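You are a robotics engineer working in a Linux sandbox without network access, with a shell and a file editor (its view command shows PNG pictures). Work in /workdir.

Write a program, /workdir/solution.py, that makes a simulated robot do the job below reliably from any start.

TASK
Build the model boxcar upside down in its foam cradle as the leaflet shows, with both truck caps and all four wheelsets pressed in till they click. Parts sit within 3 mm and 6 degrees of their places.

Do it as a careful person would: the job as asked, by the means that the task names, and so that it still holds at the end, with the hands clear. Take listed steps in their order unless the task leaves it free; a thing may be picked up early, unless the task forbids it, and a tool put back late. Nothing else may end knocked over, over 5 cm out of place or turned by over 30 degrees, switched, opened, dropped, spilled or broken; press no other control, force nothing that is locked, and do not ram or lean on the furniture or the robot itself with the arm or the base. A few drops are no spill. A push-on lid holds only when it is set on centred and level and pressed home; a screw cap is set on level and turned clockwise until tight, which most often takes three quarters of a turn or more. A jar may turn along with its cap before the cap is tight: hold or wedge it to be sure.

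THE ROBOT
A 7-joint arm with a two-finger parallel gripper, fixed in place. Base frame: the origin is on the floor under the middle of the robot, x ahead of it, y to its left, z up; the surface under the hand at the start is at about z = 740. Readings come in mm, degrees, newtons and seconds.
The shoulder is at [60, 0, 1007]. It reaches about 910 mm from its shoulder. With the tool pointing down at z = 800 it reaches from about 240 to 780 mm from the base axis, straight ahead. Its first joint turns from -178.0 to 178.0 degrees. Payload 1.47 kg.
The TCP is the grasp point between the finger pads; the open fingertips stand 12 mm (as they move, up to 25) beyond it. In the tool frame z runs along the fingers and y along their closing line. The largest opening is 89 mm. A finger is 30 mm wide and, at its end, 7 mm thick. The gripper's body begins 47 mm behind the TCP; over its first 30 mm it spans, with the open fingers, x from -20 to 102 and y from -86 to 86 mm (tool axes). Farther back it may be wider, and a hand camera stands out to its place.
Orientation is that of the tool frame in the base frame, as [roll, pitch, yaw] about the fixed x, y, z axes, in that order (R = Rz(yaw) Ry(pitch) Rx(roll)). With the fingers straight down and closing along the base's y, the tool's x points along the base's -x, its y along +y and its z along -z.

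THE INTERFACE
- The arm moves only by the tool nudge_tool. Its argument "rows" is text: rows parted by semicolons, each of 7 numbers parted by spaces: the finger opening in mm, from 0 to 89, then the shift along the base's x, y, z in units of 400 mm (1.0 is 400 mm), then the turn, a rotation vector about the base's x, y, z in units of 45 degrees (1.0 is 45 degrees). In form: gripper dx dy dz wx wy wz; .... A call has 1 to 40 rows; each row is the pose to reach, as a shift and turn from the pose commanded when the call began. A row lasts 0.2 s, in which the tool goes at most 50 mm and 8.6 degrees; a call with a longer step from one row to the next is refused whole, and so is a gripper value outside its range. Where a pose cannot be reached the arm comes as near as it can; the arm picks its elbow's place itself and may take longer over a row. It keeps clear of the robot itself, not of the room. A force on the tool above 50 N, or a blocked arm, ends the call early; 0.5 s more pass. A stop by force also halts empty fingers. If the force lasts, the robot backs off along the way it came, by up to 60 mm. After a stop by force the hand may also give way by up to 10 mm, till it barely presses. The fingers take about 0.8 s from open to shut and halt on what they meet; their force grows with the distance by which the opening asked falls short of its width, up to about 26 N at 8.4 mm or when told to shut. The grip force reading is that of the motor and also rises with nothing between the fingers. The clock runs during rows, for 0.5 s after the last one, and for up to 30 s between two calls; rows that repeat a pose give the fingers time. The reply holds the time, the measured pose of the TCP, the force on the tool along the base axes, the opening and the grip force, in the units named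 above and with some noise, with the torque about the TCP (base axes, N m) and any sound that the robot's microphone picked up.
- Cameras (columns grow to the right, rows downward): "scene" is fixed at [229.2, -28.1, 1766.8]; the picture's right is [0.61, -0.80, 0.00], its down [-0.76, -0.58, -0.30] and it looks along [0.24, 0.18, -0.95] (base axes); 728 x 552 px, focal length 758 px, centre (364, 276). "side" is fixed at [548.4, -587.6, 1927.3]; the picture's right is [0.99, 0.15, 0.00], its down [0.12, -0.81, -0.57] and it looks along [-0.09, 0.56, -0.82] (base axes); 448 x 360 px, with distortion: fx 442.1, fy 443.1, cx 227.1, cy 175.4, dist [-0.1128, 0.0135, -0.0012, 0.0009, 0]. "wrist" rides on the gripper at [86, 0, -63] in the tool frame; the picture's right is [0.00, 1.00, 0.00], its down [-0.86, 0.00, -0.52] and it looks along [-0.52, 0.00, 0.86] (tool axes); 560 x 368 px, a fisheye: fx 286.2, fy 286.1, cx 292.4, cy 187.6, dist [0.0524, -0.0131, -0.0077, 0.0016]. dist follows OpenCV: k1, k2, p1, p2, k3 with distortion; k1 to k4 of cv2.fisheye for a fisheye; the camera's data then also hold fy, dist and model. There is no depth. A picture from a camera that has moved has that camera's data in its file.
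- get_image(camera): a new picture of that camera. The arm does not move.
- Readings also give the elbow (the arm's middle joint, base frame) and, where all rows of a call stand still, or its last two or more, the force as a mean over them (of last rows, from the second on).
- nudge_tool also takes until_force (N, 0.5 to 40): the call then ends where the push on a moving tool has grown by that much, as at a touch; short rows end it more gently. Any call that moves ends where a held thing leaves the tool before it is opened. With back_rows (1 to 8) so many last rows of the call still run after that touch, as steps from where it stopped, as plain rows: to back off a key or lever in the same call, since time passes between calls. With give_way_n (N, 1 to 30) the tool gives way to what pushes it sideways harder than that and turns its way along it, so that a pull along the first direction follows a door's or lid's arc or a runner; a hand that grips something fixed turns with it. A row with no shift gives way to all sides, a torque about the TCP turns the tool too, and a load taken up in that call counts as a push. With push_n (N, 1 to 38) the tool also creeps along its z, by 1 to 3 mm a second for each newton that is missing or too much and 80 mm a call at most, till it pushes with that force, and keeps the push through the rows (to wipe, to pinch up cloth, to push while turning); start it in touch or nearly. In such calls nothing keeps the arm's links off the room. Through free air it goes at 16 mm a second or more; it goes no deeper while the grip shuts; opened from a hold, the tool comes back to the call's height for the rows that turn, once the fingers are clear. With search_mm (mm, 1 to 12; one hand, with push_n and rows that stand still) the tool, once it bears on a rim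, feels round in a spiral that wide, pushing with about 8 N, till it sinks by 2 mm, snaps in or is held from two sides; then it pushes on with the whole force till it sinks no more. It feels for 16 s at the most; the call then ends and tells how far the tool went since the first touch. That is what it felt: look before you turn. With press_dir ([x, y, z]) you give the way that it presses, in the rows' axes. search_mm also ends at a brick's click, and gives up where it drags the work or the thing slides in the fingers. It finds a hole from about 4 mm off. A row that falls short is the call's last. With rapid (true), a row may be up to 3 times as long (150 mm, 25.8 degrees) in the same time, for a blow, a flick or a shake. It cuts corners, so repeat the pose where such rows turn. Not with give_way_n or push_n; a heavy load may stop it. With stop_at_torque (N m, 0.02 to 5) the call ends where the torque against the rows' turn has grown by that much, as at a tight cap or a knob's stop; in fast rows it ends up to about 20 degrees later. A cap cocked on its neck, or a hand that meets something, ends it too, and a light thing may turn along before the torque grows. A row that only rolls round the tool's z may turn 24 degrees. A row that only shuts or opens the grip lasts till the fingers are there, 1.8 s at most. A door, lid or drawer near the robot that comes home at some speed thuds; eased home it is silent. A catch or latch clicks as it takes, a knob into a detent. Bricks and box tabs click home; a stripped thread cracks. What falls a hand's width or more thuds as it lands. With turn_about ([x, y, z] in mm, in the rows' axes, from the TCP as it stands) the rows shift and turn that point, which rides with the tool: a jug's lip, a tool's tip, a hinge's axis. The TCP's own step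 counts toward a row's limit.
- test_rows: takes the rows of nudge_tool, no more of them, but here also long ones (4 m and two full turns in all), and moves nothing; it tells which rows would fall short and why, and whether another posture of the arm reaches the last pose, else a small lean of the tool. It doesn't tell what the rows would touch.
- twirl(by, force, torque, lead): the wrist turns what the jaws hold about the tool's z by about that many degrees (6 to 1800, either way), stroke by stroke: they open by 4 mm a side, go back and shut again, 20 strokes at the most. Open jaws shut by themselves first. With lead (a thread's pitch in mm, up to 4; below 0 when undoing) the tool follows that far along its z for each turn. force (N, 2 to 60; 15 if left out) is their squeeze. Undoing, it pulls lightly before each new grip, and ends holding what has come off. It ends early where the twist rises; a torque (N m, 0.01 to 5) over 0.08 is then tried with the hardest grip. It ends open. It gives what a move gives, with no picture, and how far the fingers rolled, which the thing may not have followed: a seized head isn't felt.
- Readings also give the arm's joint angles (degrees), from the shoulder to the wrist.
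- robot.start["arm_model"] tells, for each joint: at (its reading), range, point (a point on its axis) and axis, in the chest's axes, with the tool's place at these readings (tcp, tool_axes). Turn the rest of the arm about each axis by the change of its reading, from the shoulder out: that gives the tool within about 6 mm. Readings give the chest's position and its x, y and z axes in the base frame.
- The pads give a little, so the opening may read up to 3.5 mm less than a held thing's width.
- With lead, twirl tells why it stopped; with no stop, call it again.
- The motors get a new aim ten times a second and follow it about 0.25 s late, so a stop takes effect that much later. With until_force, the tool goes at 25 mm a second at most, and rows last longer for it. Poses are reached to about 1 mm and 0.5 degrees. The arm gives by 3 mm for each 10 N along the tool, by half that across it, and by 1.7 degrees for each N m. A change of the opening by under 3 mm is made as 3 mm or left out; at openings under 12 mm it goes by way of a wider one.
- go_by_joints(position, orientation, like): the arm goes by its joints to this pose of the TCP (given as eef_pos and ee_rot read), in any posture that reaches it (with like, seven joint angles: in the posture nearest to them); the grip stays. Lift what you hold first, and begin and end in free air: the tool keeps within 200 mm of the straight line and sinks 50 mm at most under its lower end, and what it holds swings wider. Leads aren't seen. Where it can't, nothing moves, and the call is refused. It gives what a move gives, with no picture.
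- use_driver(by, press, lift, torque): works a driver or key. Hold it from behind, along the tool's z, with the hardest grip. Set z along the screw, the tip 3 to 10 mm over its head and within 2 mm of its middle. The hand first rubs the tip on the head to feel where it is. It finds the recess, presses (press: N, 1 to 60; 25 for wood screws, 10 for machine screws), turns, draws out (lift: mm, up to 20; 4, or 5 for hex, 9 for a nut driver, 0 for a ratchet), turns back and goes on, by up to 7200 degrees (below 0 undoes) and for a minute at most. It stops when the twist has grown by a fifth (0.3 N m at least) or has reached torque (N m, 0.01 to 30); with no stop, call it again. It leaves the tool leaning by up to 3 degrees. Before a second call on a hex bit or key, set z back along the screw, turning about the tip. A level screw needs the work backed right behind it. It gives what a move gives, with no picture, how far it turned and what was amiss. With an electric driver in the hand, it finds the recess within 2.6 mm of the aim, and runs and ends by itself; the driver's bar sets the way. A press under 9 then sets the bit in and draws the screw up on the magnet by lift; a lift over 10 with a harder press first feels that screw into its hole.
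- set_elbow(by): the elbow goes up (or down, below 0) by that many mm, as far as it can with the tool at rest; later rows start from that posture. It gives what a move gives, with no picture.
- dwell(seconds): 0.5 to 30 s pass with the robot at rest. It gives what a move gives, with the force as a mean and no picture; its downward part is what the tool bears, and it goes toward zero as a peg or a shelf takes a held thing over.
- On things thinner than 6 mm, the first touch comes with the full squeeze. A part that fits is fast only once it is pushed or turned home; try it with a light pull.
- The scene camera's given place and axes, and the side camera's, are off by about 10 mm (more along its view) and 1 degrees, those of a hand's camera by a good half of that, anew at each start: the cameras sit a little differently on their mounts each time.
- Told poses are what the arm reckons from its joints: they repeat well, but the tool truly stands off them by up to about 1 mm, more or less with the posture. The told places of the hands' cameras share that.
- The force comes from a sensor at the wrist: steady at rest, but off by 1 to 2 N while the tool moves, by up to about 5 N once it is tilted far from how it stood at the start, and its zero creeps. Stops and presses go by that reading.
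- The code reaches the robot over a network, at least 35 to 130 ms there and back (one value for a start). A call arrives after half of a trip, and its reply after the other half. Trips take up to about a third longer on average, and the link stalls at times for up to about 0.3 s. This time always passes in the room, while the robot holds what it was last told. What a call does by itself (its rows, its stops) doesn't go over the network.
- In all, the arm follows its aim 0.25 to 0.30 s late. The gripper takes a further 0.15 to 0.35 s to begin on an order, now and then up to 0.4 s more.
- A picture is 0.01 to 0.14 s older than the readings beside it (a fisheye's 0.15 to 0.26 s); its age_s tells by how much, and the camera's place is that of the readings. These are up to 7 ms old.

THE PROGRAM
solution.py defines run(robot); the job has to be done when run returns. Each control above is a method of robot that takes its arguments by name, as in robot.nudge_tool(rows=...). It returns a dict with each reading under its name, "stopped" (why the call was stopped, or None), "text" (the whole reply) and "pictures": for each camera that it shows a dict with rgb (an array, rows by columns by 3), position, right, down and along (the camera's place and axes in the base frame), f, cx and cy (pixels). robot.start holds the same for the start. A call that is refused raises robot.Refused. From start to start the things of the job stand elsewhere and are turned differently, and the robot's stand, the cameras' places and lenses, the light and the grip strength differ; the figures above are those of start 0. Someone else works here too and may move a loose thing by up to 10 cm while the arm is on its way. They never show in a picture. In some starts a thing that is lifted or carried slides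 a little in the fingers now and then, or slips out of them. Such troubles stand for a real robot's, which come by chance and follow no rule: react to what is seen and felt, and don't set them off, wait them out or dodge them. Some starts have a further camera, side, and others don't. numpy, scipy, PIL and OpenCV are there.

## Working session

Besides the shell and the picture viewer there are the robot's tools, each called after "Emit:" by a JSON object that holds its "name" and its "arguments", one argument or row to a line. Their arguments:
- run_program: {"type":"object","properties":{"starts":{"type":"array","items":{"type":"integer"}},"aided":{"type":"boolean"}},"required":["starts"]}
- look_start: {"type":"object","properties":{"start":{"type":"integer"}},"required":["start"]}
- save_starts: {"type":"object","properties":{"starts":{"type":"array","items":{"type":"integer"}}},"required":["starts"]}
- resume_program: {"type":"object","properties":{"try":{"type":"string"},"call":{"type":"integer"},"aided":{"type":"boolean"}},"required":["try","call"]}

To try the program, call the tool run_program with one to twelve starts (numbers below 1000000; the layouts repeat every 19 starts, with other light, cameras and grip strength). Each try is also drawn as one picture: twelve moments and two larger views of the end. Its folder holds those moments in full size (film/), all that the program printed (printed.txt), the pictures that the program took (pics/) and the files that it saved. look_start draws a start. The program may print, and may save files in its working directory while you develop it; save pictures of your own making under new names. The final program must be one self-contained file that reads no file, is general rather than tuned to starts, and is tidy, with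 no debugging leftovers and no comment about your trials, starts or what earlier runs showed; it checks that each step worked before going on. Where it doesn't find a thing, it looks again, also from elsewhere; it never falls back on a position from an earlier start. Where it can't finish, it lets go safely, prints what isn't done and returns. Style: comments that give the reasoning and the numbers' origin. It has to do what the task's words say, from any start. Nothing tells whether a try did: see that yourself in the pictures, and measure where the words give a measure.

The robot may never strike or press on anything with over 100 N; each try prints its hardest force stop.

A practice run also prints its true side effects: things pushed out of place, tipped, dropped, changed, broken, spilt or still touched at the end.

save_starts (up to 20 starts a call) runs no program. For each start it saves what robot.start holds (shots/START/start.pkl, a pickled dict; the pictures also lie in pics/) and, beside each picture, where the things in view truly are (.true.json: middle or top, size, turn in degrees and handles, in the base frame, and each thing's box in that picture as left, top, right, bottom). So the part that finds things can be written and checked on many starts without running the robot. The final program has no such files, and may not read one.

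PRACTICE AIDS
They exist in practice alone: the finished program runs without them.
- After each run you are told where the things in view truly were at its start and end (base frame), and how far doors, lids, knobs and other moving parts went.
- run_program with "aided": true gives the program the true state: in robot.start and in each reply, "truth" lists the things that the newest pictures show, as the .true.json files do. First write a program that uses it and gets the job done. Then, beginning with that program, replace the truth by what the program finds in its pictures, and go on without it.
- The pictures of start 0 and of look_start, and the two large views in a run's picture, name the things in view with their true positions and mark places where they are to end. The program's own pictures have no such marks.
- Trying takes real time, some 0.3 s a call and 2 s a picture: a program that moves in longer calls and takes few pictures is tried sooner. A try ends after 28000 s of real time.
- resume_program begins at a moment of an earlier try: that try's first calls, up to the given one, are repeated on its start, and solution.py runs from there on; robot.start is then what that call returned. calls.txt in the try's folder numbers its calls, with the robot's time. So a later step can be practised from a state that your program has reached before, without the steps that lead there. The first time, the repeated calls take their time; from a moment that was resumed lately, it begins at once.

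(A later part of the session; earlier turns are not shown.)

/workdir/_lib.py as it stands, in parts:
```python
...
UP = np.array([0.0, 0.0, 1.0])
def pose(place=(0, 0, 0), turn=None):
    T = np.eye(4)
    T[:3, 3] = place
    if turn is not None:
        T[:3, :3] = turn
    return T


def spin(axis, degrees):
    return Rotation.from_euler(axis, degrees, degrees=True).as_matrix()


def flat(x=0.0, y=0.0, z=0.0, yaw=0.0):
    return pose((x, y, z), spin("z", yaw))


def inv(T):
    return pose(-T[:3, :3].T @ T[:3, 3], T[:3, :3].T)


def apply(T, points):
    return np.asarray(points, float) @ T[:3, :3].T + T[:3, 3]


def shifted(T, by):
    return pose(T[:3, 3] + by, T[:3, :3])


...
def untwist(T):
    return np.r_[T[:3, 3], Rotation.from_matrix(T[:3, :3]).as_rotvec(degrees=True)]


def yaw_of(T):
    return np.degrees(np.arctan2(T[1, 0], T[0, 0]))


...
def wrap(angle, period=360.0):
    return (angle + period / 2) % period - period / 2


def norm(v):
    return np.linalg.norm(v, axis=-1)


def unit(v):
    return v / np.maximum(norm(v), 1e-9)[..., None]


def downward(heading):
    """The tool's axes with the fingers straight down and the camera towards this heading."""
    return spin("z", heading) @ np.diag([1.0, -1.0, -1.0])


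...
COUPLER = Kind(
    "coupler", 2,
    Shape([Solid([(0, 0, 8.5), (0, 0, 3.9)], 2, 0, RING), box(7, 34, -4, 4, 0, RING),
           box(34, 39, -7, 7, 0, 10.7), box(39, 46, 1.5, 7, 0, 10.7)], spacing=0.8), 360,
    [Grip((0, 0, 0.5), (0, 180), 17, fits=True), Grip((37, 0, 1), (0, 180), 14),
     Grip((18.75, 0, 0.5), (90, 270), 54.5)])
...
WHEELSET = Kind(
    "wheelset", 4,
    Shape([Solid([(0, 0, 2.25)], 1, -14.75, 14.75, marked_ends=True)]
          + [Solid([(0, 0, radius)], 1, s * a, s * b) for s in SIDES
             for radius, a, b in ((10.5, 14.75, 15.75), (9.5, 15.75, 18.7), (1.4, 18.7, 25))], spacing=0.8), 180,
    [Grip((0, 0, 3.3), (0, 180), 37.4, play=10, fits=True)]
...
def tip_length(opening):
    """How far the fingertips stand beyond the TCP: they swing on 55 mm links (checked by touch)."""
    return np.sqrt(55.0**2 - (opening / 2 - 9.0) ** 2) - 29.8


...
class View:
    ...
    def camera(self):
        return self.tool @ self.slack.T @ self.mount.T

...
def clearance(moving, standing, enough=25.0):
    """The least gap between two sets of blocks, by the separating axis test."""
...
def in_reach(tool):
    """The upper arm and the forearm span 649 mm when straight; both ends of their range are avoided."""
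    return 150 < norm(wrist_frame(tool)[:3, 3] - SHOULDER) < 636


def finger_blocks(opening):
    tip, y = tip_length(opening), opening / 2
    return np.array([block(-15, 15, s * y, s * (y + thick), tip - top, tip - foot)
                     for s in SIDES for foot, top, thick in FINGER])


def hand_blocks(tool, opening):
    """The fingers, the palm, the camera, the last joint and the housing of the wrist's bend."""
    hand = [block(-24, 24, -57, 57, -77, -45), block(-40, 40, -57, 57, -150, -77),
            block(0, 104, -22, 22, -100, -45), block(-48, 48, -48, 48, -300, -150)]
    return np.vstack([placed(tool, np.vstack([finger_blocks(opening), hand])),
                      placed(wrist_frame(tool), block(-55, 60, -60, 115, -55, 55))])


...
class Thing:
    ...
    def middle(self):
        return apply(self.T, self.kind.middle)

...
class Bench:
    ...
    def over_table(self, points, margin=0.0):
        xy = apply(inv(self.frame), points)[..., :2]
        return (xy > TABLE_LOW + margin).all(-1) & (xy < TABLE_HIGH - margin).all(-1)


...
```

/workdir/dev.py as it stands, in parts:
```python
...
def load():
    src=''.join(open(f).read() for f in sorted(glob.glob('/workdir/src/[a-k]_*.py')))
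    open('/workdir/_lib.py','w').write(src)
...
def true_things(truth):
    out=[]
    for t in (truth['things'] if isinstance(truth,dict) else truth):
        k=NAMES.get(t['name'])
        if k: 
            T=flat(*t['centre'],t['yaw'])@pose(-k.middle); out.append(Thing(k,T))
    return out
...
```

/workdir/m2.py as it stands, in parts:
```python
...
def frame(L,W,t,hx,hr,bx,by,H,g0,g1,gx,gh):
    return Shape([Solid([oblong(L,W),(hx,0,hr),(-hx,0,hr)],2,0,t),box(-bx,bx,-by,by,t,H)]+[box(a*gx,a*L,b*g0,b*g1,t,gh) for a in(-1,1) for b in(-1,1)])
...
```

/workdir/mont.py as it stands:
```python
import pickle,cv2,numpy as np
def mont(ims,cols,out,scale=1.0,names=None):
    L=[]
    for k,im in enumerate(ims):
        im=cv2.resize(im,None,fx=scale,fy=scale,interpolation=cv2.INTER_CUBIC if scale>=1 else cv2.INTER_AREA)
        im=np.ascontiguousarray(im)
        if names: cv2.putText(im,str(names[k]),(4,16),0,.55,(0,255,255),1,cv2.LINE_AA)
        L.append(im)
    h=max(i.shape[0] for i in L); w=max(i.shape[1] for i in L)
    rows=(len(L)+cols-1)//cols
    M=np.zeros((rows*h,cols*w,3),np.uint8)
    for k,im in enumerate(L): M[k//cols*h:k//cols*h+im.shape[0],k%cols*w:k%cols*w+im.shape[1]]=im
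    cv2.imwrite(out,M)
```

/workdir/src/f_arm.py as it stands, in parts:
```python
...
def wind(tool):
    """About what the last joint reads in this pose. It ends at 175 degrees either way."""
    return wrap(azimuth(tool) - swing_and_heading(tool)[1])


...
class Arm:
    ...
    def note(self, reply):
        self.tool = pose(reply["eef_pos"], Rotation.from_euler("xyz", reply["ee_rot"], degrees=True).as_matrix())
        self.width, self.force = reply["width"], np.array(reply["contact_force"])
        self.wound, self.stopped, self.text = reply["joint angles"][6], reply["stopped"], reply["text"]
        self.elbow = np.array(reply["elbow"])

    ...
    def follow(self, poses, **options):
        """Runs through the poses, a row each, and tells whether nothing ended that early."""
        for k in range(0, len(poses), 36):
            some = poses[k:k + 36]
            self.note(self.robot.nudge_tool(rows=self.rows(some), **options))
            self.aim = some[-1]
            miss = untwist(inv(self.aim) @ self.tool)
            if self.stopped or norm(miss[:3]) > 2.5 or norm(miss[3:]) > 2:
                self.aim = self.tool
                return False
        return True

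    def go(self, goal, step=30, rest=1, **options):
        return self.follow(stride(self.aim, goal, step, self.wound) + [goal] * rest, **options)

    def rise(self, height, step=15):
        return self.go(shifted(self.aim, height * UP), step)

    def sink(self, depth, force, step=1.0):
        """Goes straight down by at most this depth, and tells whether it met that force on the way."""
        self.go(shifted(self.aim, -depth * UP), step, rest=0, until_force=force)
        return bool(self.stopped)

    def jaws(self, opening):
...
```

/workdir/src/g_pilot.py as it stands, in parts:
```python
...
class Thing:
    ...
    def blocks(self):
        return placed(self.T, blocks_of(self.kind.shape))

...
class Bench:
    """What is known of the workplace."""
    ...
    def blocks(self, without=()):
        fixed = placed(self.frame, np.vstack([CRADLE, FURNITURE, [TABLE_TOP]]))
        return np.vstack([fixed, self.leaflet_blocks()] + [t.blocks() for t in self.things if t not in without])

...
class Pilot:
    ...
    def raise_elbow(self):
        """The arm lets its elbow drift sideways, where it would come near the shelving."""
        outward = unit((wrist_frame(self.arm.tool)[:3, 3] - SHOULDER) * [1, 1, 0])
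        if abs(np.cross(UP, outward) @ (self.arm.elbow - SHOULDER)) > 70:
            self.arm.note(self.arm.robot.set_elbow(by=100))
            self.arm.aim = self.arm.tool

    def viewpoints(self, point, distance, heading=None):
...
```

```bash
cd /workdir && cat src/h_find.py src/y1.py src/z_log.py mk.sh
```

```text
# ---------------------------------------------------------------- finding things

def ramp(values, low, high):
    return np.clip((values - low) / (high - low), 0, 1)


def grid_of(xs, ys):
    return np.dstack(np.broadcast_arrays(xs[None, :], ys[:, None], 0.0))


def plan_view(view, image, points):
    """A picture's values at a grid of points, and which of them the picture shows."""
    local = apply(inv(view.camera()), points)
    uv = view.project(local).astype(np.float32)
    shown = view.framed(uv) & (unit(local)[..., 2] > 0.4)
    return cv2.remap(image, uv, None, cv2.INTER_LINEAR), shown


def redness(view):
    """0 on the table, the cradle and paper, 1 on the body's paint, whatever the colour cast."""
    r, g = view.rgb[..., 0] + 10, view.rgb[..., 1] + 10
    excess = (r - g) / (r + g)
    return ramp(excess - np.median(excess), 0.08, 0.25).astype(np.float32)


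def red_oblong(views, height):
    """Where the views agree best on a red patch of the body's size at this height: (pose, score)."""
    xs, ys, step = np.arange(-300, 900, 4.0), np.arange(-900, 900, 4.0), 4.0
    points = grid_of(xs, ys) + height * UP
    red = sum(np.multiply(*plan_view(view, redness(view), points)) for view in views)
    around = grid_of(*[np.arange(-38, 39) * step] * 2)
    best = (None, -np.inf)
    for yaw in range(-90, 90, 5):
        x, y, _ = np.moveaxis(abs(around @ spin("z", yaw)), -1, 0)
        inside = (x < 114) & (y < 28)
        rim = (x < 134) & (y < 48) & ~inside
        scores = cv2.filter2D(red, -1, inside / inside.sum() - rim / rim.sum(), borderType=cv2.BORDER_CONSTANT)
        if scores.max() > best[1]:
            best = (pose(points.reshape(-1, 3)[scores.argmax()], spin("z", yaw)), scores.max())
    return best


def body_in(view, near):
    """The body's pose as this one view has it, or None. It is first fitted to the red alone."""
    T, score = red_oblong([view], near[2, 3])
    if score < 0.4 or norm(T[:3, 3] - near[:3, 3]) > 90:
        return None
    T = T @ flat(yaw=180 * round(wrap(yaw_of(near) - yaw_of(T)) / 180))
    guess = Guess(T, [30, 30, 12, 0.6, 0.6, 10])
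    in_red = copy.copy(view)
    in_red.tones = 60 * redness(view)[..., None]
    fit([Sighting(in_red, BODY, guess)], [guess], (24, 16, 10, 6, 4))
    sighting = Sighting(view, BODY, guess)
    fit([sighting], [guess], (3, 2, 1.5))
    return guess.T if sighting.agreement() > 0.5 else None


def calibrate(found, mount, near):
    """Fits the camera's mount and the body's pose, at its height, to (view, body in the camera's frame)s."""
    body = Guess(near, [30, 30, 0.001, 0.001, 0.001, 10])
    for view, seen in found:
        # Each view starts where it matches. Its slack is then drawn in to what the arm may be off by.
        view.slack = Guess(np.eye(4), [0.4, 0.4, 0.4, 0.05, 0.05, 0.05])
        view.slack.T = inv(view.tool) @ body.T @ inv(seen) @ inv(mount.T)
    sightings = [Sighting(view, BODY, body) for view, _ in found]
    fit(sightings, [body, mount] + [view.slack for view, _ in found], (2, 2, 2, 1.5, 1.5))
    return body.T, min(s.agreement() for s in sightings)


def hidden(points, eye, blocks):
    """Which points have one of the blocks between themselves and the eye."""
    result = np.zeros(points.shape[:-1], bool)
    for middle, *halves in blocks:
        to_block = np.linalg.inv(halves).astype(np.float32)
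        start = (eye - middle).astype(np.float32) @ to_block
        run = (points - eye).astype(np.float32) @ to_block + 1e-9
        t0, t1 = (-1 - start) / run, (1 - start) / run
        result |= np.maximum(np.minimum(t0, t1).max(-1), 0) < np.minimum(np.maximum(t0, t1).min(-1), 1)
    return result


def fingers_in(view):
    return placed(view.tool, [bounds(s) for s in finger_screen(round(view.opening)).blanks])


def line_score(view, points, along):
    """How well each point lies on an edge of the picture that runs in its direction: 0 to 1."""
    tensor, shown = plan_view(view, view.tensor, points)
    normals = unit(view.pixels(points + along) - view.pixels(points))[..., ::-1] * [1, -1]
    return shown * sharpness(tensor, normals, 2) ** 6


def find_leaflet(views, bench):
    """The pose of the leaflet's foot, or None. At each of its lower corners three straight edges meet."""
    corners, merits = [], []
    for side in SIDES:
        spots = grid_of(side * np.arange(60, 360, 2.0), np.arange(42, 130, 2.0)).reshape(-1, 3)
        scores = 1.0
        for way, length in (((-side, 0, 0), 70), ((0, 1, 0), 110), (LEAFLET_LEAN[:3, 2], 150)):
            points = apply(bench.frame, spots[:, None] + np.outer(np.linspace(4, length, 16), way))
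            scores *= 0.1 + sum(line_score(view, points, bench.frame[:3, :3] @ way).mean(1) for view in views)
        best = np.argsort(scores)[-500:]
        corners.append(spots[best])
        merits.append(scores[best])
    spans = corners[1][None] - corners[0][:, None]
    pairs = np.outer(*merits) * (abs(norm(spans) - LEAFLET_WIDTH) < 3)
    left, right = np.unravel_index(pairs.argmax(), pairs.shape)
    rival = pairs[norm(corners[0] - corners[0][left]) > 15].max()
    if pairs.max() <= 2 * rival:
        return None
    x, y, _ = spans[left, right]
    return bench.frame @ flat(*(corners[0][left] + corners[1][right]) / 2, np.degrees(np.arctan2(y, x)))


SWELL = np.array([[1.0], [1.015], [1.07], [1.05]])  # takes in the cradle's dark rim


class Plan:
    """A picture laid flat on the table, as maps of how it differs from the bare table's colour."""

    STEP, HEIGHT = 1.5, 6.0

    def __init__(self, view, bench):
        self.view, self.yaw, eye = view, yaw_of(bench.frame), view.camera()[:3, 3]
        x, y, z = apply(inv(bench.frame), eye)
        xs, ys = (np.arange(max(low - 12, at - 1.3 * z), min(high + 12, at + 1.3 * z), self.STEP)
                  for at, low, high in zip((x, y), TABLE_LOW, TABLE_HIGH))
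        self.points = apply(bench.frame, grid_of(xs, ys) + self.HEIGHT * UP)
        logs, shown = plan_view(view, np.log(cv2.GaussianBlur(view.rgb, (0, 0), 0.7) + 6), self.points)
        shown &= unit(eye - self.points)[..., 2] > 0.6
        fixed = np.vstack([placed(bench.frame, np.vstack([CRADLE * SWELL, FURNITURE[2:]])), fingers_in(view),
                           bench.leaflet_blocks()])
        shown[shown] = ~hidden(self.points[shown], eye, fixed)
        self.shown, self.open = shown, shown & bench.over_table(self.points, -4)
        r, g, b = np.moveaxis(logs, -1, 0)
        tints = np.dstack([g, r - g, b - (r + g) / 2])
        # The table's own colour: first its median, then a local mean over what is near that median.
        table = shown & bench.over_table(self.points, 3)
        usual = np.median(tints[table], axis=0) if table.any() else np.zeros(3)
        bare = (table & (abs(tints - usual) < (0.8, 0.05, 0.06)).all(-1)).astype(np.float32)[..., None]
        sums = cv2.GaussianBlur(np.dstack([tints * bare, bare]), (0, 0), 8)
        light, red, blue = np.moveaxis(tints - (sums[..., :3] + 0.01 * usual) / (sums[..., 3:] + 0.01), -1, 0)
        grey, dark = ramp(blue, 0.05, 0.12), ramp(-light, 0.2, 0.7)
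        self.maps = {UNDERFRAME: grey * dark, TRUCK: grey * ramp(-light, 0.1, 0.4),
                     WEIGHT: ramp(blue, 0.03, 0.09) * ramp(light, -0.9, -0.5), CAP: ramp(blue, 0.02, 0.08) * ramp(light, -0.25, 0.05),
                     COUPLER: ramp(red, 0.17, 0.3) * ramp(-light, 0.1, 0.3), WHEELSET: dark * ramp(-red, -0.25, -0.15),
                     HOLDER: ramp(-blue, 0.08, 0.15) * ramp(light, -0.6, -0.3)}
        self.raw = np.dstack([light, red, blue])

    def shows(self, points, steepness):
        """Which spots of the table are in the picture, seen from at least so steeply above (a sine)."""
        corner = self.points[0, 0]
        j, i, _ = np.moveaxis(np.round((points - corner) @ spin("z", self.yaw) / self.STEP).astype(int), -1, 0)
        inside = (i >= 0) & (i < self.shown.shape[0]) & (j >= 0) & (j < self.shown.shape[1])
        steep = unit(self.view.camera()[:3, 3] - points)[..., 2] > steepness
        return inside & steep & self.shown[i * inside, j * inside]

    def worth(self, thing):
        """How far this picture is to be trusted on a thing: all of it in view, from above and near."""
        ray = self.view.camera()[:3, 3] - thing.middle()
        whole = self.shows(apply(thing.T, thing.kind.shape.corners), 0).mean()
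        return whole * unit(ray)[2] ** 0.5 * (200 / max(norm(ray), 200)) ** 0.3

    def strike_out(self, thing):
        """Takes a thing that has been recognised out of the maps."""
        near = norm(self.points - thing.middle()) < norm(thing.kind.high - thing.kind.low)
        blocks = thing.blocks()
        blocks[:, 1:] += 2 * unit(blocks[:, 1:])
        self.open[near] &= ~hidden(self.points[near], self.view.camera()[:3, 3], blocks)

    def seeds(self, kind):
        """Poses where the kind's outline from above matches its map best, with scores up to 1."""
        values = (self.maps[kind] * self.open).astype(np.float32)
        yaws = np.arange(0, kind.period or 1, 4 if kind in (UNDERFRAME, HOLDER) else 10)
        scores = np.array([cv2.filter2D(values, -1, stencil(kind, yaw), borderType=cv2.BORDER_CONSTANT)
                           for yaw in yaws])
        best = scores.max(0)
        peaks = np.argwhere((best > 0.25) & (best == cv2.dilate(best, np.ones((11, 11)))))
        for i, j in sorted(peaks, key=lambda peak: -best[tuple(peak)])[:kind.count + 4]:
            place = self.points[i, j] - self.HEIGHT * UP
            yaw = self.yaw + yaws[scores[:, i, j].argmax()]
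            yield flat(*place, yaw) @ flat(-kind.middle[0], 0, -kind.low[2]), best[i, j]


@functools.lru_cache(None)
def stencil(kind, yaw):
    """Weights that add up what lies within a part's outline from above and take off its rim."""
    reach = int(norm((kind.high - kind.middle)[:2]) / Plan.STEP) + 5
    points = grid_of(*[np.arange(-reach, reach + 1) * Plan.STEP] * 2) @ spin("z", yaw) + kind.middle - 50 * UP
    # A wheelset's bright wheels may be of any shade, so only its axle counts.
    solids = kind.shape.solids
    inside, whole = (np.any([s.hides(points.reshape(-1, 3), 1e5 * UP) for s in some], axis=0).reshape(points.shape[:2])
                     for some in (solids[:1] if kind is WHEELSET else solids, solids))
    near, far = (cv2.dilate(mask.astype(np.uint8), cv2.getStructuringElement(cv2.MORPH_ELLIPSE, (n, n))) > 0
                 for mask, n in ((whole, 3), (inside, 9)))
    rim = far & ~near
    return (inside / inside.sum() - rim / rim.sum()).astype(np.float32)


@functools.lru_cache(None)
def moves_within(reach, turn, step=1.0):
    shifts = np.arange(-reach, reach + 0.01, step)
    return [flat(x, y, 0, yaw) for x in shifts for y in shifts for yaw in np.unique(np.linspace(-turn, turn, 5))]


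def tighten(sightings, reaches_mm=(2, 1.2, 0.8, 0.6)):
    """Fits sightings of one view, with a search that shrinks by these millimetres."""
    scale = sightings[0].view.focal[0] / norm(sightings[0].in_camera()[:3, 3])
    fit(sightings, [s.guess for s in sightings], [max(1.5, mm * scale) for mm in reaches_mm])


def settle(view, kind, T):
    """Fits a part that lies on the table, from about this pose: (pose, agreement of its outline)."""
    # A wheelset may lie with one wheel up on its wooden holder.
    guess = Guess(T, [4, 4, 1.5, 5, 0.01, 10] if kind is WHEELSET else [4, 4, 0.3, 0.01, 0.01, 10])
    sighting = Sighting(view, kind.shape, guess)
    sighting.hunt(moves_within(7, min(kind.period, 360 / norm(kind.high - kind.low) * 1.2)))
    tighten([sighting])
    return guess.T, sighting.agreement()


def spot(plan, bench):
    """The loose things that one picture shows."""
    view, things = plan.view, []
    for kind in KINDS:
        for T, match in plan.seeds(kind):
            # A coupler's two ends look much alike from afar.
            ends = [T, T @ flat(2 * kind.middle[0], yaw=180)] if kind is COUPLER else [T]
            T, agreement = max((settle(view, kind, end) for end in ends), key=lambda result: result[1])
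            thing = Thing(kind, T, agreement * min(1.0, match / 0.6))
            if thing.score > 0.45 and bench.over_table(thing.middle(), -5):
                sure = thing.score > 0.65
                thing.score *= plan.worth(thing)
                if sure and kind is not HOLDER:
                    plan.strike_out(thing)
                if thing.score > 0.25:
                    things.append(thing)
    return things


def notice(view, bench):
    """Brings what is known of the loose things up to date with a picture."""
    plan = Plan(view, bench)
    new = spot(plan, bench)
    bench.unseen[plan.shows(bench.cells, 0.75)] = 0
    old = [t for t in bench.things if not t.fitted]
    for thing in old[:]:
        twins = [t for t in new if t.kind is thing.kind and norm(t.middle() - thing.middle()) < 12]
        twin = max(twins, key=lambda t: t.score, default=None)
        if twin:
            new.remove(twin)
            if twin.score > 0.8 * thing.score:
                thing.T, thing.score = twin.T, twin.score
        elif plan.shows(apply(thing.T, thing.kind.shape.corners), 0.75).all():
            if settle(view, thing.kind, thing.T)[1] < 0.6 or thing.score < 0.5:
                old.remove(thing)
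    kept = []
    for thing in sorted(old + new, key=lambda t: (-t.score * t.kind.bulk() ** 0.15)):
        if not any(thing.overlaps(other) for other in kept):
            kept.append(thing)
    bench.things = [t for t in bench.things if t.fitted] + kept
    return plan


def run(robot):
    arm = Arm(robot)
    views = [View(p, told_pose(p), Guess(np.eye(4), [1]*6), None) for p in robot.start["pictures"].values()]
    T, score = red_oblong(views, 740 + BODY_HEIGHT)
    bench = Bench(T); pilot = Pilot(arm, bench)
    found = []
    for distance, turn in ((260, 90), (190, 0), (190, 180)):
        view = pilot.look_at(bench.body[:3, 3], distance, yaw_of(bench.body) + turn)
        seen = body_in(view, bench.body)
        dbg('seen', None if seen is None else (seen[:3,3], yaw_of(seen)), arm.wound, wind(arm.tool))
        if seen is not None:
            if not found: bench.set_body(flat(*seen[:2,3], 804, yaw_of(seen)))
            found.append((view, inv(view.camera()) @ seen))
    body, q = calibrate(found, arm.mount, bench.body)
    bench.set_body(body)
    pilot.travel(bench.body @ pose((0, 0, tip_length(0) + 15), downward(180)), 0)
    hit = arm.sink(25, 2.0)
    z = arm.tool[2, 3] - tip_length(arm.width)
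    dbg('touch', hit, z, arm.width, arm.force)
    arm.rise(30)
    body, q = calibrate(found, arm.mount, flat(*body[:2, 3], z, yaw_of(body)))
    bench.set_body(body)
    dbg('body', body[:3,3], yaw_of(body), q, 'mount', untwist(inv(arm.told_mount) @ arm.mount.T), arm.mount.T[:3,3], [untwist(v.slack.T) for v, _ in found])
    NOTE['body'] = body; NOTE['mount'] = arm.mount.T; NOTE['told'] = arm.told_mount
    arm.jaws(89)
    for x, y in ((-290, 80), (-280, -110), (-90, -120), (110, -120), (310, -110), (320, 80)):
        view = pilot.look_at(apply(bench.frame, (x, y, 0)), 270)
        dbg('survey', x, y, view is not None, arm.wound, wind(arm.tool), arm.elbow)


# ---- development only
import pickle, time, traceback
NOTE = {}
np.set_printoptions(precision=2, suppress=True, linewidth=200)
class Logged:
    def __init__(self, robot):
        self.robot, self.start, self.Refused, self.log = robot, robot.start, robot.Refused, []
    def __getattr__(self, name):
        def call(**kw):
            r = getattr(self.robot, name)(**kw)
            self.log.append((name, kw, r))
            return r
        return call
_out = open('dev.txt', 'w')
def dbg(*a):
    print(*a, file=_out); _out.flush()
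_run = run
def run(robot):
    r = Logged(robot); t = time.process_time()
    try:
        _run(r)
    finally:
        print('cpu', round(time.process_time() - t), 'calls', len(r.log), 'pics', sum(n == 'get_image' for n, _, _ in r.log))
        pickle.dump(dict(start=r.start, log=r.log, note=NOTE), open('log.pkl', 'wb'))
#!/bin/bash
# usage: mk.sh main...   builds solution.py from the modules
cd /workdir
cat src/[a-k]_*.py $(for m in "$@"; do echo src/$m.py; done) > solution.py && python -m py_compile solution.py && wc -l solution.py
```

```bash
cd /workdir && cat dev.py t_det.py && ls runs && ls runs/007_start20 runs/007_start20/pics | head -60
```

```text
import pickle,sys,glob
ns={}
def load():
    src=''.join(open(f).read() for f in sorted(glob.glob('/workdir/src/[a-k]_*.py')))
    open('/workdir/_lib.py','w').write(src)
load()
from _lib import *
from mont import mont
def mount_of(start):
    T=pose(start['eef_pos'],Rotation.from_euler('xyz',start['ee_rot'],degrees=True).as_matrix())
    return inv(T)@told_pose(start['pictures']['wrist'])
def draw(sightings,scale=3,gamma=.7,crop=True,margin=15):
    v=sightings[0].view
    im=np.clip(255*(v.rgb/255)**gamma,0,255).astype('uint8')[:,:,::-1]
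    im=cv2.resize(im,None,fx=scale,fy=scale,interpolation=cv2.INTER_CUBIC)
    U=[]
    for s in sightings:
        s.outline(); U.append(s.uv)
        for q,o in zip(s.uv,s.outer):
            cv2.circle(im,tuple((((q+.5)*scale-.5)*16).astype(int).tolist()),12,(0,255,0) if o else (255,255,0),-1,cv2.LINE_AA,4)
    U=np.vstack(U)
    if crop and len(U):
        a=np.maximum(U.min(0)-margin,0); b=U.max(0)+margin
        im=im[int(a[1]*scale):int(b[1]*scale),int(a[0]*scale):int(b[0]*scale)]
    return im
def shapefit(make,par,free,sightings,guesses,reaches=(4,3,2,1.5,1.5,1.2),sp=1.0):
    """joint fit of shape parameters and poses"""
    par=dict(par); p0=dict(par)
    at={g:slice(6*k,6*k+6) for k,g in enumerate(guesses)}; n=6*len(guesses); m=len(free)
    for reach in reaches:
        sh=make(**par); shs=[make(**{**par,k:par[k]+1e-4}) for k in free]
        H=np.diag(np.concatenate([g.spread**-2.0 for g in guesses]+[np.ones(m)/sp**2]))
        b=H@np.concatenate([untwist(inv(g.T)@g.prior) for g in guesses]+[[p0[k]-par[k] for k in free]])
        R=[]
        for s in sightings:
            mine=getattr(s,'vary',True)
            if mine: s.shape=sh
            s.match(reach)
            r,w,sl=s.equations(.8*reach)
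            J=np.zeros((len(r),n+m))
            for g,K in sl.items():
                if g in at: J[:,at[g]]=K
            T=s.in_camera(); eye=inv(T)[:3,3]
            if mine:
              for j,s2 in enumerate(shs):
                E=s2.all_edges(eye)
                if len(E)!=len(sh.all_edges(eye)): print('count',free[j]); continue
                J[:,n+j]=((s.view.project(apply(T,E[s.index,0]))-s.uv)*s.normals).sum(1)*1e4
            H+=J.T@(J*w[:,None]); b+=J.T@(w*r); R.append((r,w))
        d=np.linalg.solve(H,b)
        for g in guesses: g.T=g.T@twist(d[at[g]])
        for j,k in enumerate(free): par[k]+=d[n+j]
    sd=np.sqrt(np.diag(np.linalg.inv(H)))
    r=np.concatenate([x[0] for x in R]); w=np.concatenate([x[1] for x in R])
    print('rms',np.sqrt((r*r*w).sum()/w.sum()).round(3),' '.join('%s=%.2f(%.2f)'%(k,par[k],sd[n+j]) for j,k in enumerate(free)))
    sh=make(**par)
    for s in sightings:
        if getattr(s,'vary',True): s.shape=sh
    return par
np.set_printoptions(precision=2,suppress=True,linewidth=180)
NAMES={'steel weight':WEIGHT,'underframe':UNDERFRAME,'knuckle coupler':COUPLER,'truck frame':TRUCK,'truck cap':CAP,'wheelset':WHEELSET}
def true_things(truth):
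    out=[]
    for t in (truth['things'] if isinstance(truth,dict) else truth):
        k=NAMES.get(t['name'])
        if k: 
            T=flat(*t['centre'],t['yaw'])@pose(-k.middle); out.append(Thing(k,T))
    return out
def logviews(path):
    L=pickle.load(open(path+'/log.pkl','rb')); N=L['note']
    mount=Guess(N['mount'],[.01]*6); V=[]; w=L['start']['width']
    for k,(name,kw,r) in enumerate(L['log']):
        w=r.get('width',w)
        if name=='get_image' and kw['camera']=='wrist':
            p=r['pictures']['wrist']; v=View(p,told_pose(p)@inv(N['told']),mount,w); v.truth=r.get('truth'); v.call=k+1; V.append(v)
    return L,Bench(N['body']),V
def bgr(v,gamma=1): return np.clip(255*(v.rgb/255)**gamma,0,255).astype('uint8')[:,:,::-1].copy()
def wire(im,v,blocks,col=(0,255,0),scale=1):
    for b in np.reshape(blocks,(-1,4,3)):
        s=np.array(list(itertools.product((-1,1),repeat=3))); c=b[0]+s@b[1:]
        for i in range(8):
            for j in range(i):
                if (s[i]!=s[j]).sum()==1:
                    P=np.linspace(c[i],c[j],60); Pc=apply(inv(v.camera()),P); uv=v.pixels(P)[unit(Pc)[:,2]>.4]
                    cv2.polylines(im,[(((uv+.5)*scale-.5)*16).astype('int32')],False,col,1,cv2.LINE_AA,4)
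def recal(L,b,V):
    N=L['note']; mount=Guess(N['told'],[8,8,8,.6,.6,.6]); mount.T=N['mount'].copy()
    for v in V: v.mount=mount; v.slack=Guess(np.eye(4),[.4,.4,.4,.05,.05,.05])
    g=Guess(b.body,[30,30,.001,.001,.001,10]); S=[Sighting(v,BODY,g) for v in V]
    fit(S,[g,mount]+[v.slack for v in V],(3,3,2,1.5,1.5)); b.set_body(g.T); return [round(s.agreement(),2) for s in S]
from dev import *
import time,os
E={k.name:[] for k in KINDS}
for p in sorted(glob.glob('runs/007*')):
    s=int(p.split('start')[1])
    if s==27: continue
    L,b,V=logviews(p); recal(L,b,V)
    b.leaflet=pickle.load(open(p+'/leaf.pkl','rb'))
    tr=true_things(V[0].truth); t0=time.time()
    for v in V: notice(v,b)
    out=[]
    for t in b.things:
        if t.kind is HOLDER: out.append('H %.2f'%t.score); continue
        m=t.middle(); o=min((o for o in tr if o.kind is t.kind),key=lambda o:norm(o.middle()-m),default=None)
        e=norm((o.middle()-m)[:2]) if o else 99
        if e>8: out.append('FALSE %s %.2f %s'%(t.kind.name,t.score,apply(inv(b.frame),m)[:2])); continue
        tr.remove(o); E[t.kind.name].append((t.score,e,abs(wrap(yaw_of(t.T)-yaw_of(o.T),t.kind.period or 1)),lean_of(t.T)))
    print(s,round(time.time()-t0,1),*out,'| missed',[(o.kind.name,apply(inv(b.frame),o.middle())[:2]) for o in tr])
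for k,r in E.items():
    if r: r=np.array(r); print(k,len(r),'score',np.percentile(r[:,0],[0,10,50]),*[np.percentile(r[:,i],[50,90,100]) for i in (1,2,3)])
002_start11
003_start0
004_start0
005_start0
006_start0
006_start10
007_start20
007_start21
007_start22
007_start24
007_start27
007_start28
007_start31
007_start32
007_start34
007_start35
runs/007_start20:
calls.txt
dev.txt
film
film.png
leaf.pkl
log.pkl
pics
printed.txt
solution.py

runs/007_start20/pics:
000_scene.json
000_scene.png
000_side.json
000_side.png
000_wrist.json
000_wrist.png
005_wrist.json
005_wrist.png
008_wrist.json
008_wrist.png
015_wrist.json
015_wrist.png
025_wrist.json
025_wrist.png
028_wrist.json
028_wrist.png
031_wrist.json
031_wrist.png
035_wrist.json
035_wrist.png
039_wrist.json
039_wrist.png
043_wrist.json
043_wrist.png
```

View /workdir/start0/pics/000_scene.png

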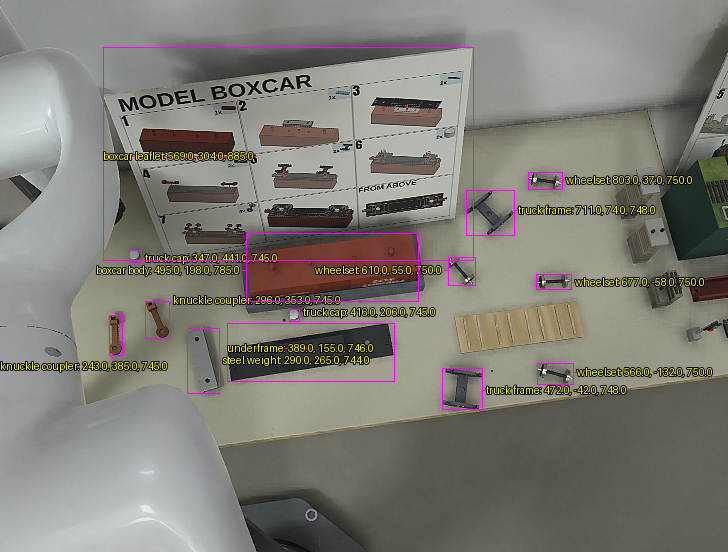

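```bash
cd /workdir && python - <<'E'
import re
s=open('src/h_find.py').read()
s=s.replace('''        self.shown, self.open = shown, shown & bench.over_table(self.points, -4)
''','''        self.shown, self.open = shown, shown.copy()
        # The table's edge and the cradle's rim are dark lines like an axle, so no part is sought on them.
        self.inner = bench.over_table(self.points, 6) & (abs(apply(inv(bench.frame), self.points)[..., :2]) > (132, 47)).any(-1)
''')
s=s.replace('''        self.raw = np.dstack([light, red, blue])
''','')
s=s.replace('''        best = scores.max(0)
        peaks = np.argwhere((best > 0.25) & (best == cv2.dilate(best, np.ones((11, 11)))))
        for i, j in sorted(peaks, key=lambda peak: -best[tuple(peak)])[:kind.count + 4]:
            place = self.points[i, j] - self.HEIGHT * UP
            yaw = self.yaw + yaws[scores[:, i, j].argmax()]
            yield flat(*place, yaw) @ flat(-kind.middle[0], 0, -kind.low[2]), best[i, j]
''','''        best = scores.max(0) * self.inner
        for _ in range(2 * kind.count + 2):
            at = np.unravel_index(best.argmax(), best.shape)
            if best[at] < 0.25:
                return
            yaw = self.yaw + yaws[scores[:, at[0], at[1]].argmax()]
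            yield flat(*self.points[at] - self.HEIGHT * UP, yaw) @ flat(-kind.middle[0], 0, -kind.low[2]), best[at]
            best[norm(self.points - self.points[at]) < 14] = 0
''')
open('src/h_find.py','w').write(s)
E
time python t_det.py
```

```text
20 21.6 H 0.48 | missed [('steel weight', array([-192.67,   92.24]))]
21 19.7 H 0.44 | missed []
22 21.5 H 0.44 | missed []
24 22.6 H 0.50 | missed []
28 21.3 H 0.56 FALSE wheelset 0.28 [  67.58 -136.94] | missed []
31 23.1 H 0.47 | missed []
32 22.9 H 0.55 | missed []
34 21.0 H 0.53 | missed []
35 21.0 H 0.57 | missed []
underframe 9 score [0.68 0.7  0.76] [0.83 1.21 1.43] [0.28 0.4  0.47] [0. 0. 0.]
truck frame 18 score [0.66 0.7  0.76] [0.72 1.35 1.84] [0.23 0.41 0.66] [0. 0. 0.]
steel weight 8 score [0.59 0.6  0.68] [0.75 1.4  1.73] [0.26 0.54 0.55] [0. 0. 0.]
coupler 18 score [0.6  0.62 0.72] [0.61 1.24 1.67] [0.71 1.65 1.86] [0. 0. 0.]
wheelset 36 score [0.52 0.59 0.67] [1.04 1.88 2.27] [0.6  2.09 4.25] [0.81 2.72 6.83]
truck cap 18 score [0.44 0.6  0.7 ] [0.54 1.17 2.71] [0.05 0.28 0.45] [0. 0. 0.]
real	3m17.420s
user	3m20.786s
sys	0m0.724s
```

```bash
cd /workdir && python - <<'E'
from dev import *
for s in (20,21,22):
    L=pickle.load(open(f'runs/007_start{s}/log.pkl','rb'))
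    last=None
    for k,(n,kw,r) in enumerate(L['log']):
        if n=='nudge_tool':
            rows=np.array([[float(x) for x in q.split()] for q in kw['rows'].split(';')])
            p=np.array(r['eef_pos'])
            if last is not None and 14<k<30: print(k,len(rows),rows[-1,1:4]*400,p-last-rows[-1,1:4]*400,r['stopped'],r['contact_force'])
            last=p
            if 'until_force' in kw and s==20: print(r['text'], r.keys())
    print()
E
cat runs/007_start20/calls.txt | cut -c1-150 | sed -n 1,50p
```

```text
time_s: 25.8
eef_pos: [389.1, 374.6, 828.5]
ee_rot: [179.9, 0.2, 134.5]
contact_force: [-0.2, -0.6, 0.6]
wrist_torque: [0.05, -0.02, 0.0]
width: 0.0
gripper_force: 22.5
joint angles: [21.9, 18.4, 27.9, 120.6, -12.6, 43.7, -76.8]
elbow: [177.0, 74.0, 1269.9]
joints allow a turn about the tool's z of: [270.0, -130.0]
chest position: [0.0, -0.1, 1006.9]
chest axes: [[1.0, 0.0, 0.0], [0.0, 1.0, 0.0], [0.0, 0.0, 1.0]]
stopped in row 18: the force on the tool changed by as much as was asked; the commanded pose now lies on the row's line, as far along as the tool got dict_keys(['stopped', 'text', 'time_s', 'eef_pos', 'ee_rot', 'contact_force', 'wrist_torque', 'width', 'gripper_force', 'joint angles', 'elbow', "joints allow a turn about the tool's z of", 'chest position', 'chest axes', 'stopped in row 18', 'truth', 'pictures'])
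15 3 [ 0.  0. 30.] [ 0.1  0.3 -0.1] None [-0.1, 0.0, 0.2]
16 3 [0. 0. 0.] [0.  0.  0.1] None [0.0, 0.2, 0.2]
18 12 [-164.37  208.2    61.04] [-0.53  0.2   0.36] None [-0.2, 0.1, 0.0]
21 8 [-128.46 -140.35    0.  ] [ 1.06 -0.85 -0.5 ] None [0.0, 0.1, 0.2]
24 8 [ 126.09 -142.48    0.  ] [-0.79 -0.02  0.1 ] None [0.1, 0.2, 0.3]
27 9 [ 140.23 -142.6     0.  ] [-0.03 -0.3  -0.4 ] None [0.0, 0.4, 0.3]

19 24 [ 58.26 -98.58   0.  ] [ 0.44 -0.52 -0.3 ] None [-0.2, 0.2, -0.1]
20 1 [0. 0. 0.] [-1.1  0.2  0. ] None [-0.1, 0.0, 0.1]
23 8 [-13.11  49.16 -61.07] [ 0.81  0.34 -0.23] None [0.0, 0.0, -0.1]
24 24 [  0.   0. -24.] [-0.6  0.2  8.7] stopped in row 18: the force on the tool changed by as much as was asked; the commanded pose now lies on the row's line, as far along as the tool got [-0.2, 0.0, 0.2]
25 3 [ 0.  0. 30.] [-0.1 -0.7  0.1] None [-0.1, 0.0, -0.1]
26 3 [0. 0. 0.] [ 0.   0.1 -0.1] None [-0.2, 0.1, -0.3]
28 12 [-167.88  205.27   60.62] [ 0.18  0.13 -0.32] None [-0.1, 0.1, 0.2]

16 12 [-157.22  203.72   79.97] [0.42 0.08 0.03] None [0.1, 0.9, -0.1]
19 8 [-127.4  -141.31   -0.  ] [ 0.6  -0.59 -0.9 ] None [0.1, 0.9, 0.3]
22 8 [ 127.16 -141.53   -0.  ] [-0.86 -0.17  0.4 ] None [-0.2, 0.8, 0.2]
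25 9 [ 141.3  -141.54   -0.  ] [0.3  0.74 0.5 ] None [-0.3, 0.8, 0.4]
28 9 [ 148.37 -134.48   -0.  ] [ 0.33 -0.02 -0.3 ] None [-0.3, 0.9, 0.1]

1 1.6 s set_elbow
2 1.7 s test_rows
3 6.7 s nudge_tool
4 6.7 s get_image
5 7.0 s test_rows
6 10.8 s nudge_tool
7 10.9 s get_image
8 12.6 s set_elbow
9 12.7 s test_rows
10 18.1 s nudge_tool
11 19.6 s nudge_tool
12 19.7 s get_image
13 20.1 s test_rows
14 21.7 s nudge_tool
15 25.8 s nudge_tool
16 27.0 s nudge_tool
17 29.3 s nudge_tool
18 29.4 s test_rows
19 32.3 s nudge_tool
20 32.4 s get_image
21 32.4 s test_rows
22 34.6 s nudge_tool
23 34.7 s get_image
24 34.8 s test_rows
25 36.9 s nudge_tool
26 37.0 s get_image
27 37.1 s test_rows
28 39.5 s nudge_tool
29 39.5 s get_image
30 40.6 s set_elbow
31 40.6 s test_rows
32 43.0 s nudge_tool
33 43.0 s get_image
34 43.1 s test_rows
35 45.3 s nudge_tool
36 45.4 s get_image
```

```bash
cd /workdir && python - <<'E'
s=open('src/f_arm.py').read()
s=s.replace('''            self.note(self.robot.nudge_tool(rows=self.rows(some), **options))
            self.aim = some[-1]
            miss = untwist(inv(self.aim) @ self.tool)
            if self.stopped or norm(miss[:3]) > 2.5 or norm(miss[3:]) > 2:
                self.aim = self.tool
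                return False
        return True
''','''            self.note(self.robot.nudge_tool(rows=self.rows(some), **options))
            start, self.aim = self.aim, some[-1]
            miss = untwist(inv(self.aim) @ self.tool)
            if self.stopped and "until_force" in options:
                # Such moves are straight, and the aim stays on their line, as far along as the tool got.
                way = unit((self.aim - start)[:3, 3])
                self.aim = shifted(self.aim, way * (way @ (self.tool - self.aim)[:3, 3]))
                return False
            if self.stopped or norm(miss[:3]) > 4 or norm(miss[3:]) > 3:
                self.aim = self.tool
                return False
        return True
''')
s=s.replace('''    def sink(self, depth, force, step=1.0):
        """Goes straight down by at most this depth, and tells whether it met that force on the way."""
        self.go(shifted(self.aim, -depth * UP), step, rest=0, until_force=force)
        return bool(self.stopped)
''','''    def advance(self, depth, force, step=1.0):
        """Goes along the fingers by at most this depth, and tells whether it met that force on the way."""
        self.go(self.aim @ flat(z=depth), step, rest=0, until_force=force)
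        return bool(self.stopped)
''')
open('src/f_arm.py','w').write(s)
s=open('src/g_pilot.py').read()
s=s.replace('''            self.arm.aim = self.arm.tool
''','')
open('src/g_pilot.py','w').write(s)
E
cat > src/i_grasp.py <<'E'
# ---------------------------------------------------------------- choosing a grasp

HOVER = 45.0  # the last picture of a part is taken from this far back along the fingers


class Grasp:
    """A way to take a part: the tool's pose in the part's frame, with the jaws shut on it.

    The tilt is about the closing line. It gains reach, and keeps the wrist from walls.
    """

    def __init__(self, kind, grip, turn, tilt, slide):
        self.kind, self.grip, self.turn, self.tilt = kind, grip, turn, tilt
        tip_to_tcp = flat(z=-tip_length(grip.width))
        self.rolls = kind is WHEELSET and grip.fits  # about the axle, a tilt makes no difference to the hold
        if self.rolls:
            self.in_part = pose(turn=downward(turn) @ spin("y", tilt)) @ flat(slide, 0, -grip.point[2]) @ tip_to_tcp
        else:
            # A tilted finger holds with its lower corner, 15 mm from its middle, set just past the point.
            t = np.radians(tilt)
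            ahead = np.sign(tilt) * (15 * np.cos(t) - 6 * (1 - abs(tilt) / 45)) + slide
            tip = grip.point + spin("z", turn) @ (ahead, 0, 15 * abs(np.sin(t)))
            self.in_part = pose(tip, downward(turn) @ spin("y", tilt)) @ tip_to_tcp
        self.fits = grip.fits and (tilt == 0 or self.rolls)
        self.cost = abs(tilt) * (0.3 if self.rolls else 1) + abs(slide) + 100 * (not self.fits)

    def tool(self, T):
        """The tool's pose for a part at T. Only a grip on both wheels follows a wheelset's lean."""
        if not self.rolls:
            T = flat(*apply(T, self.grip.point * [1, 1, 0]), yaw_of(T)) @ flat(*self.grip.point * [-1, -1, 0])
        return T @ self.in_part

    def in_hand(self):
        T = inv(self.in_part)
        return T @ pose(turn=spin("y", self.tilt * (-1 if self.turn == 0 else 1))) if self.rolls else T


@functools.lru_cache(None)
def grasps_of(kind):
    options = [Grasp(kind, grip, turn, tilt, slide) for grip in kind.grips for turn in grip.turns
               for tilt in (0, 12, -12, 24, -24, 36, 45) for slide in ((0, 8, -8) if tilt == 0 or kind is WHEELSET else (0,))
               if not (slide and tilt and not grip.fits)]
    return sorted(options, key=lambda grasp: grasp.cost)


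def room_for(tool, opening, obstacles):
    """The least gap around the hand on its way in, or -inf where the arm can't do it."""
    way = [tool @ flat(z=-back) for back in (0, HOVER / 2, HOVER)] + [shifted(tool, 30 * UP)]
    if not all(in_reach(T) and abs(wind(T)) < 150 for T in way):
        return -np.inf
    fingers = len(finger_blocks(opening))
    hands = [hand_blocks(T, opening) for T in way]
    # The fingers go by close pictures. The rest needs 6 mm more, as its shape is known only roughly.
    return min(clearance(np.vstack([hand[:fingers] for hand in hands]), obstacles),
               clearance(np.vstack([hand[fingers:] for hand in hands]), obstacles) - 6)


def ranked_grasps(thing, bench, only_fitting=False):
    """The grasps that have room, best first."""
    obstacles, options = bench.blocks(without=[thing]), []
    for grasp in grasps_of(thing.kind):
        if len(options) > 3 and grasp.cost > sorted(cost for cost, _ in options)[3]:
            break
        if only_fitting and not grasp.fits:
            continue
        tool = grasp.tool(thing.T)
        room = room_for(tool, grasp.grip.opening, obstacles)
        if room > 1:
            # A coupler is seen best with its knuckle towards the camera.
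            blind = thing.kind is COUPLER and grasp.turn == 180
            options.append((grasp.cost + 8 * max(0, 3.3 - room) + 0.02 * abs(wind(tool)) + 10 * blind, grasp))
    return [grasp for _, grasp in sorted(options, key=lambda option: option[0])]
E
python - <<'E'
import sys; sys.path.insert(0,'/workdir')
import os; os.chdir('/workdir')
from dev import *
g=Grasp(WHEELSET,WHEELSET.grips[0],0,30,0); print(g.in_hand(), inv(Grasp(WHEELSET,WHEELSET.grips[0],0,0,0).in_part))
g=Grasp(WHEELSET,WHEELSET.grips[0],180,30,0); print(g.in_hand(), inv(Grasp(WHEELSET,WHEELSET.grips[0],180,0,0).in_part))
import json,time
for f in sorted(glob.glob('shots/*/start.pkl'),key=lambda f:int(f.split('/')[1])):
    d=f[:-9]
    J=[json.load(open(x)) for x in glob.glob(d+'pics/*.true.json')]
    T={}
    for j in J:
        for t in (j['things'] if isinstance(j,dict) else j): T[(t['name'],tuple(t['centre']))]=t
    T=list(T.values())
    body=[t for t in T if t['name']=='boxcar body'][0]
    b=Bench(flat(*body['centre'][:2],804,body['yaw'])); b.things=true_things(T)
    lf=[t for t in T if 'leaflet' in t['name']]
    if lf: c=apply(inv(b.frame),lf[0]['centre']); b.leaflet=b.frame@flat(c[0],c[1]-68,0,wrap(lf[0]['yaw']-yaw_of(b.frame),180))
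    out=[];t0=time.time()
    for t in b.things:
        G=ranked_grasps(t,b)
        if not G: out.append('NONE %s %s'%(t.kind.name,apply(inv(b.frame),t.middle())[:2].round()))
        elif G[0].cost>0: out.append('%s w%d t%d c%d'%(t.kind.name[:7],G[0].grip.width,G[0].tilt,G[0].cost))
    print(f.split('/')[1],len(b.things),round(time.time()-t0,1),out)
E
```

```text
[[ 1.    0.    0.    0.  ]
 [ 0.   -1.    0.    0.  ]
 [-0.    0.   -1.   27.64]
 [ 0.    0.    0.    1.  ]] [[ 1.    0.    0.    0.  ]
 [ 0.   -1.    0.    0.  ]
 [ 0.    0.   -1.   27.64]
 [ 0.    0.    0.    1.  ]]
[[-1.    0.    0.    0.  ]
 [ 0.    1.    0.   -0.  ]
 [ 0.    0.   -1.   27.64]
 [ 0.    0.    0.    1.  ]] [[-1.    0.    0.    0.  ]
 [ 0.    1.    0.    0.  ]
 [ 0.    0.   -1.   27.64]
 [ 0.    0.    0.    1.  ]]
0 12 0.7 ['truck f w14 t0 c100', 'NONE truck cap [-62. -50.]', 'wheelse w37 t24 c7', 'truck c w14 t0 c8']
1 12 0.5 ['steel w w22 t45 c145', 'truck c w14 t-24 c124', 'wheelse w21 t0 c100']
2 12 0.2 ['NONE truck frame [303. 124.]', 'truck f w14 t45 c145']
3 12 0.8 ['NONE steel weight [-250.   89.]', 'truck f w14 t24 c124', 'coupler w17 t12 c112', 'truck c w14 t0 c8', 'NONE wheelset [257. 105.]', 'truck c w14 t0 c8', 'wheelse w21 t24 c124', 'NONE wheelset [384. 111.]']
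4 12 0.2 ['truck f w14 t0 c100', 'NONE wheelset [262. 104.]']
5 12 0.4 ['truck f w48 t-12 c112', 'coupler w54 t0 c108', 'wheelse w37 t-24 c7']
6 12 0.3 ['NONE steel weight [-292.  111.]', 'coupler w54 t24 c124', 'truck f w48 t-12 c112']
7 12 0.2 ['NONE truck frame [327. 150.]']
8 12 0.4 ['NONE coupler [-150.   10.]', 'truck f w48 t45 c145', 'wheelse w37 t0 c8', 'wheelse w21 t36 c136', 'wheelse w37 t45 c13']
9 12 0.7 ['truck f w48 t36 c136', 'truck c w14 t-12 c112', 'wheelse w37 t12 c3', 'NONE wheelset [281. 154.]', 'NONE truck cap [-388.    2.]']
10 12 0.2 ['truck f w48 t0 c8', 'wheelse w21 t36 c136', 'wheelse w21 t12 c112', 'wheelse w37 t12 c3']
11 12 0.2 ['coupler w17 t0 c8', 'coupler w17 t0 c8', 'NONE truck frame [264.  78.]', 'NONE wheelset [381.  47.]', 'wheelse w37 t12 c3']
12 12 0.4 ['NONE underframe [-42. -87.]', 'coupler w54 t-12 c112', 'wheelse w37 t12 c11', 'truck c w14 t0 c8', 'wheelse w37 t12 c3']
13 12 0.4 ['NONE coupler [-13. -55.]', 'truck f w14 t36 c136', 'coupler w54 t0 c100', 'truck c w14 t-24 c124', 'wheelse w37 t12 c3', 'wheelse w37 t-24 c7']Traceback (most recent call last):
  File "<stdin>", line 14, in <module>
IndexError: list index out of range
```

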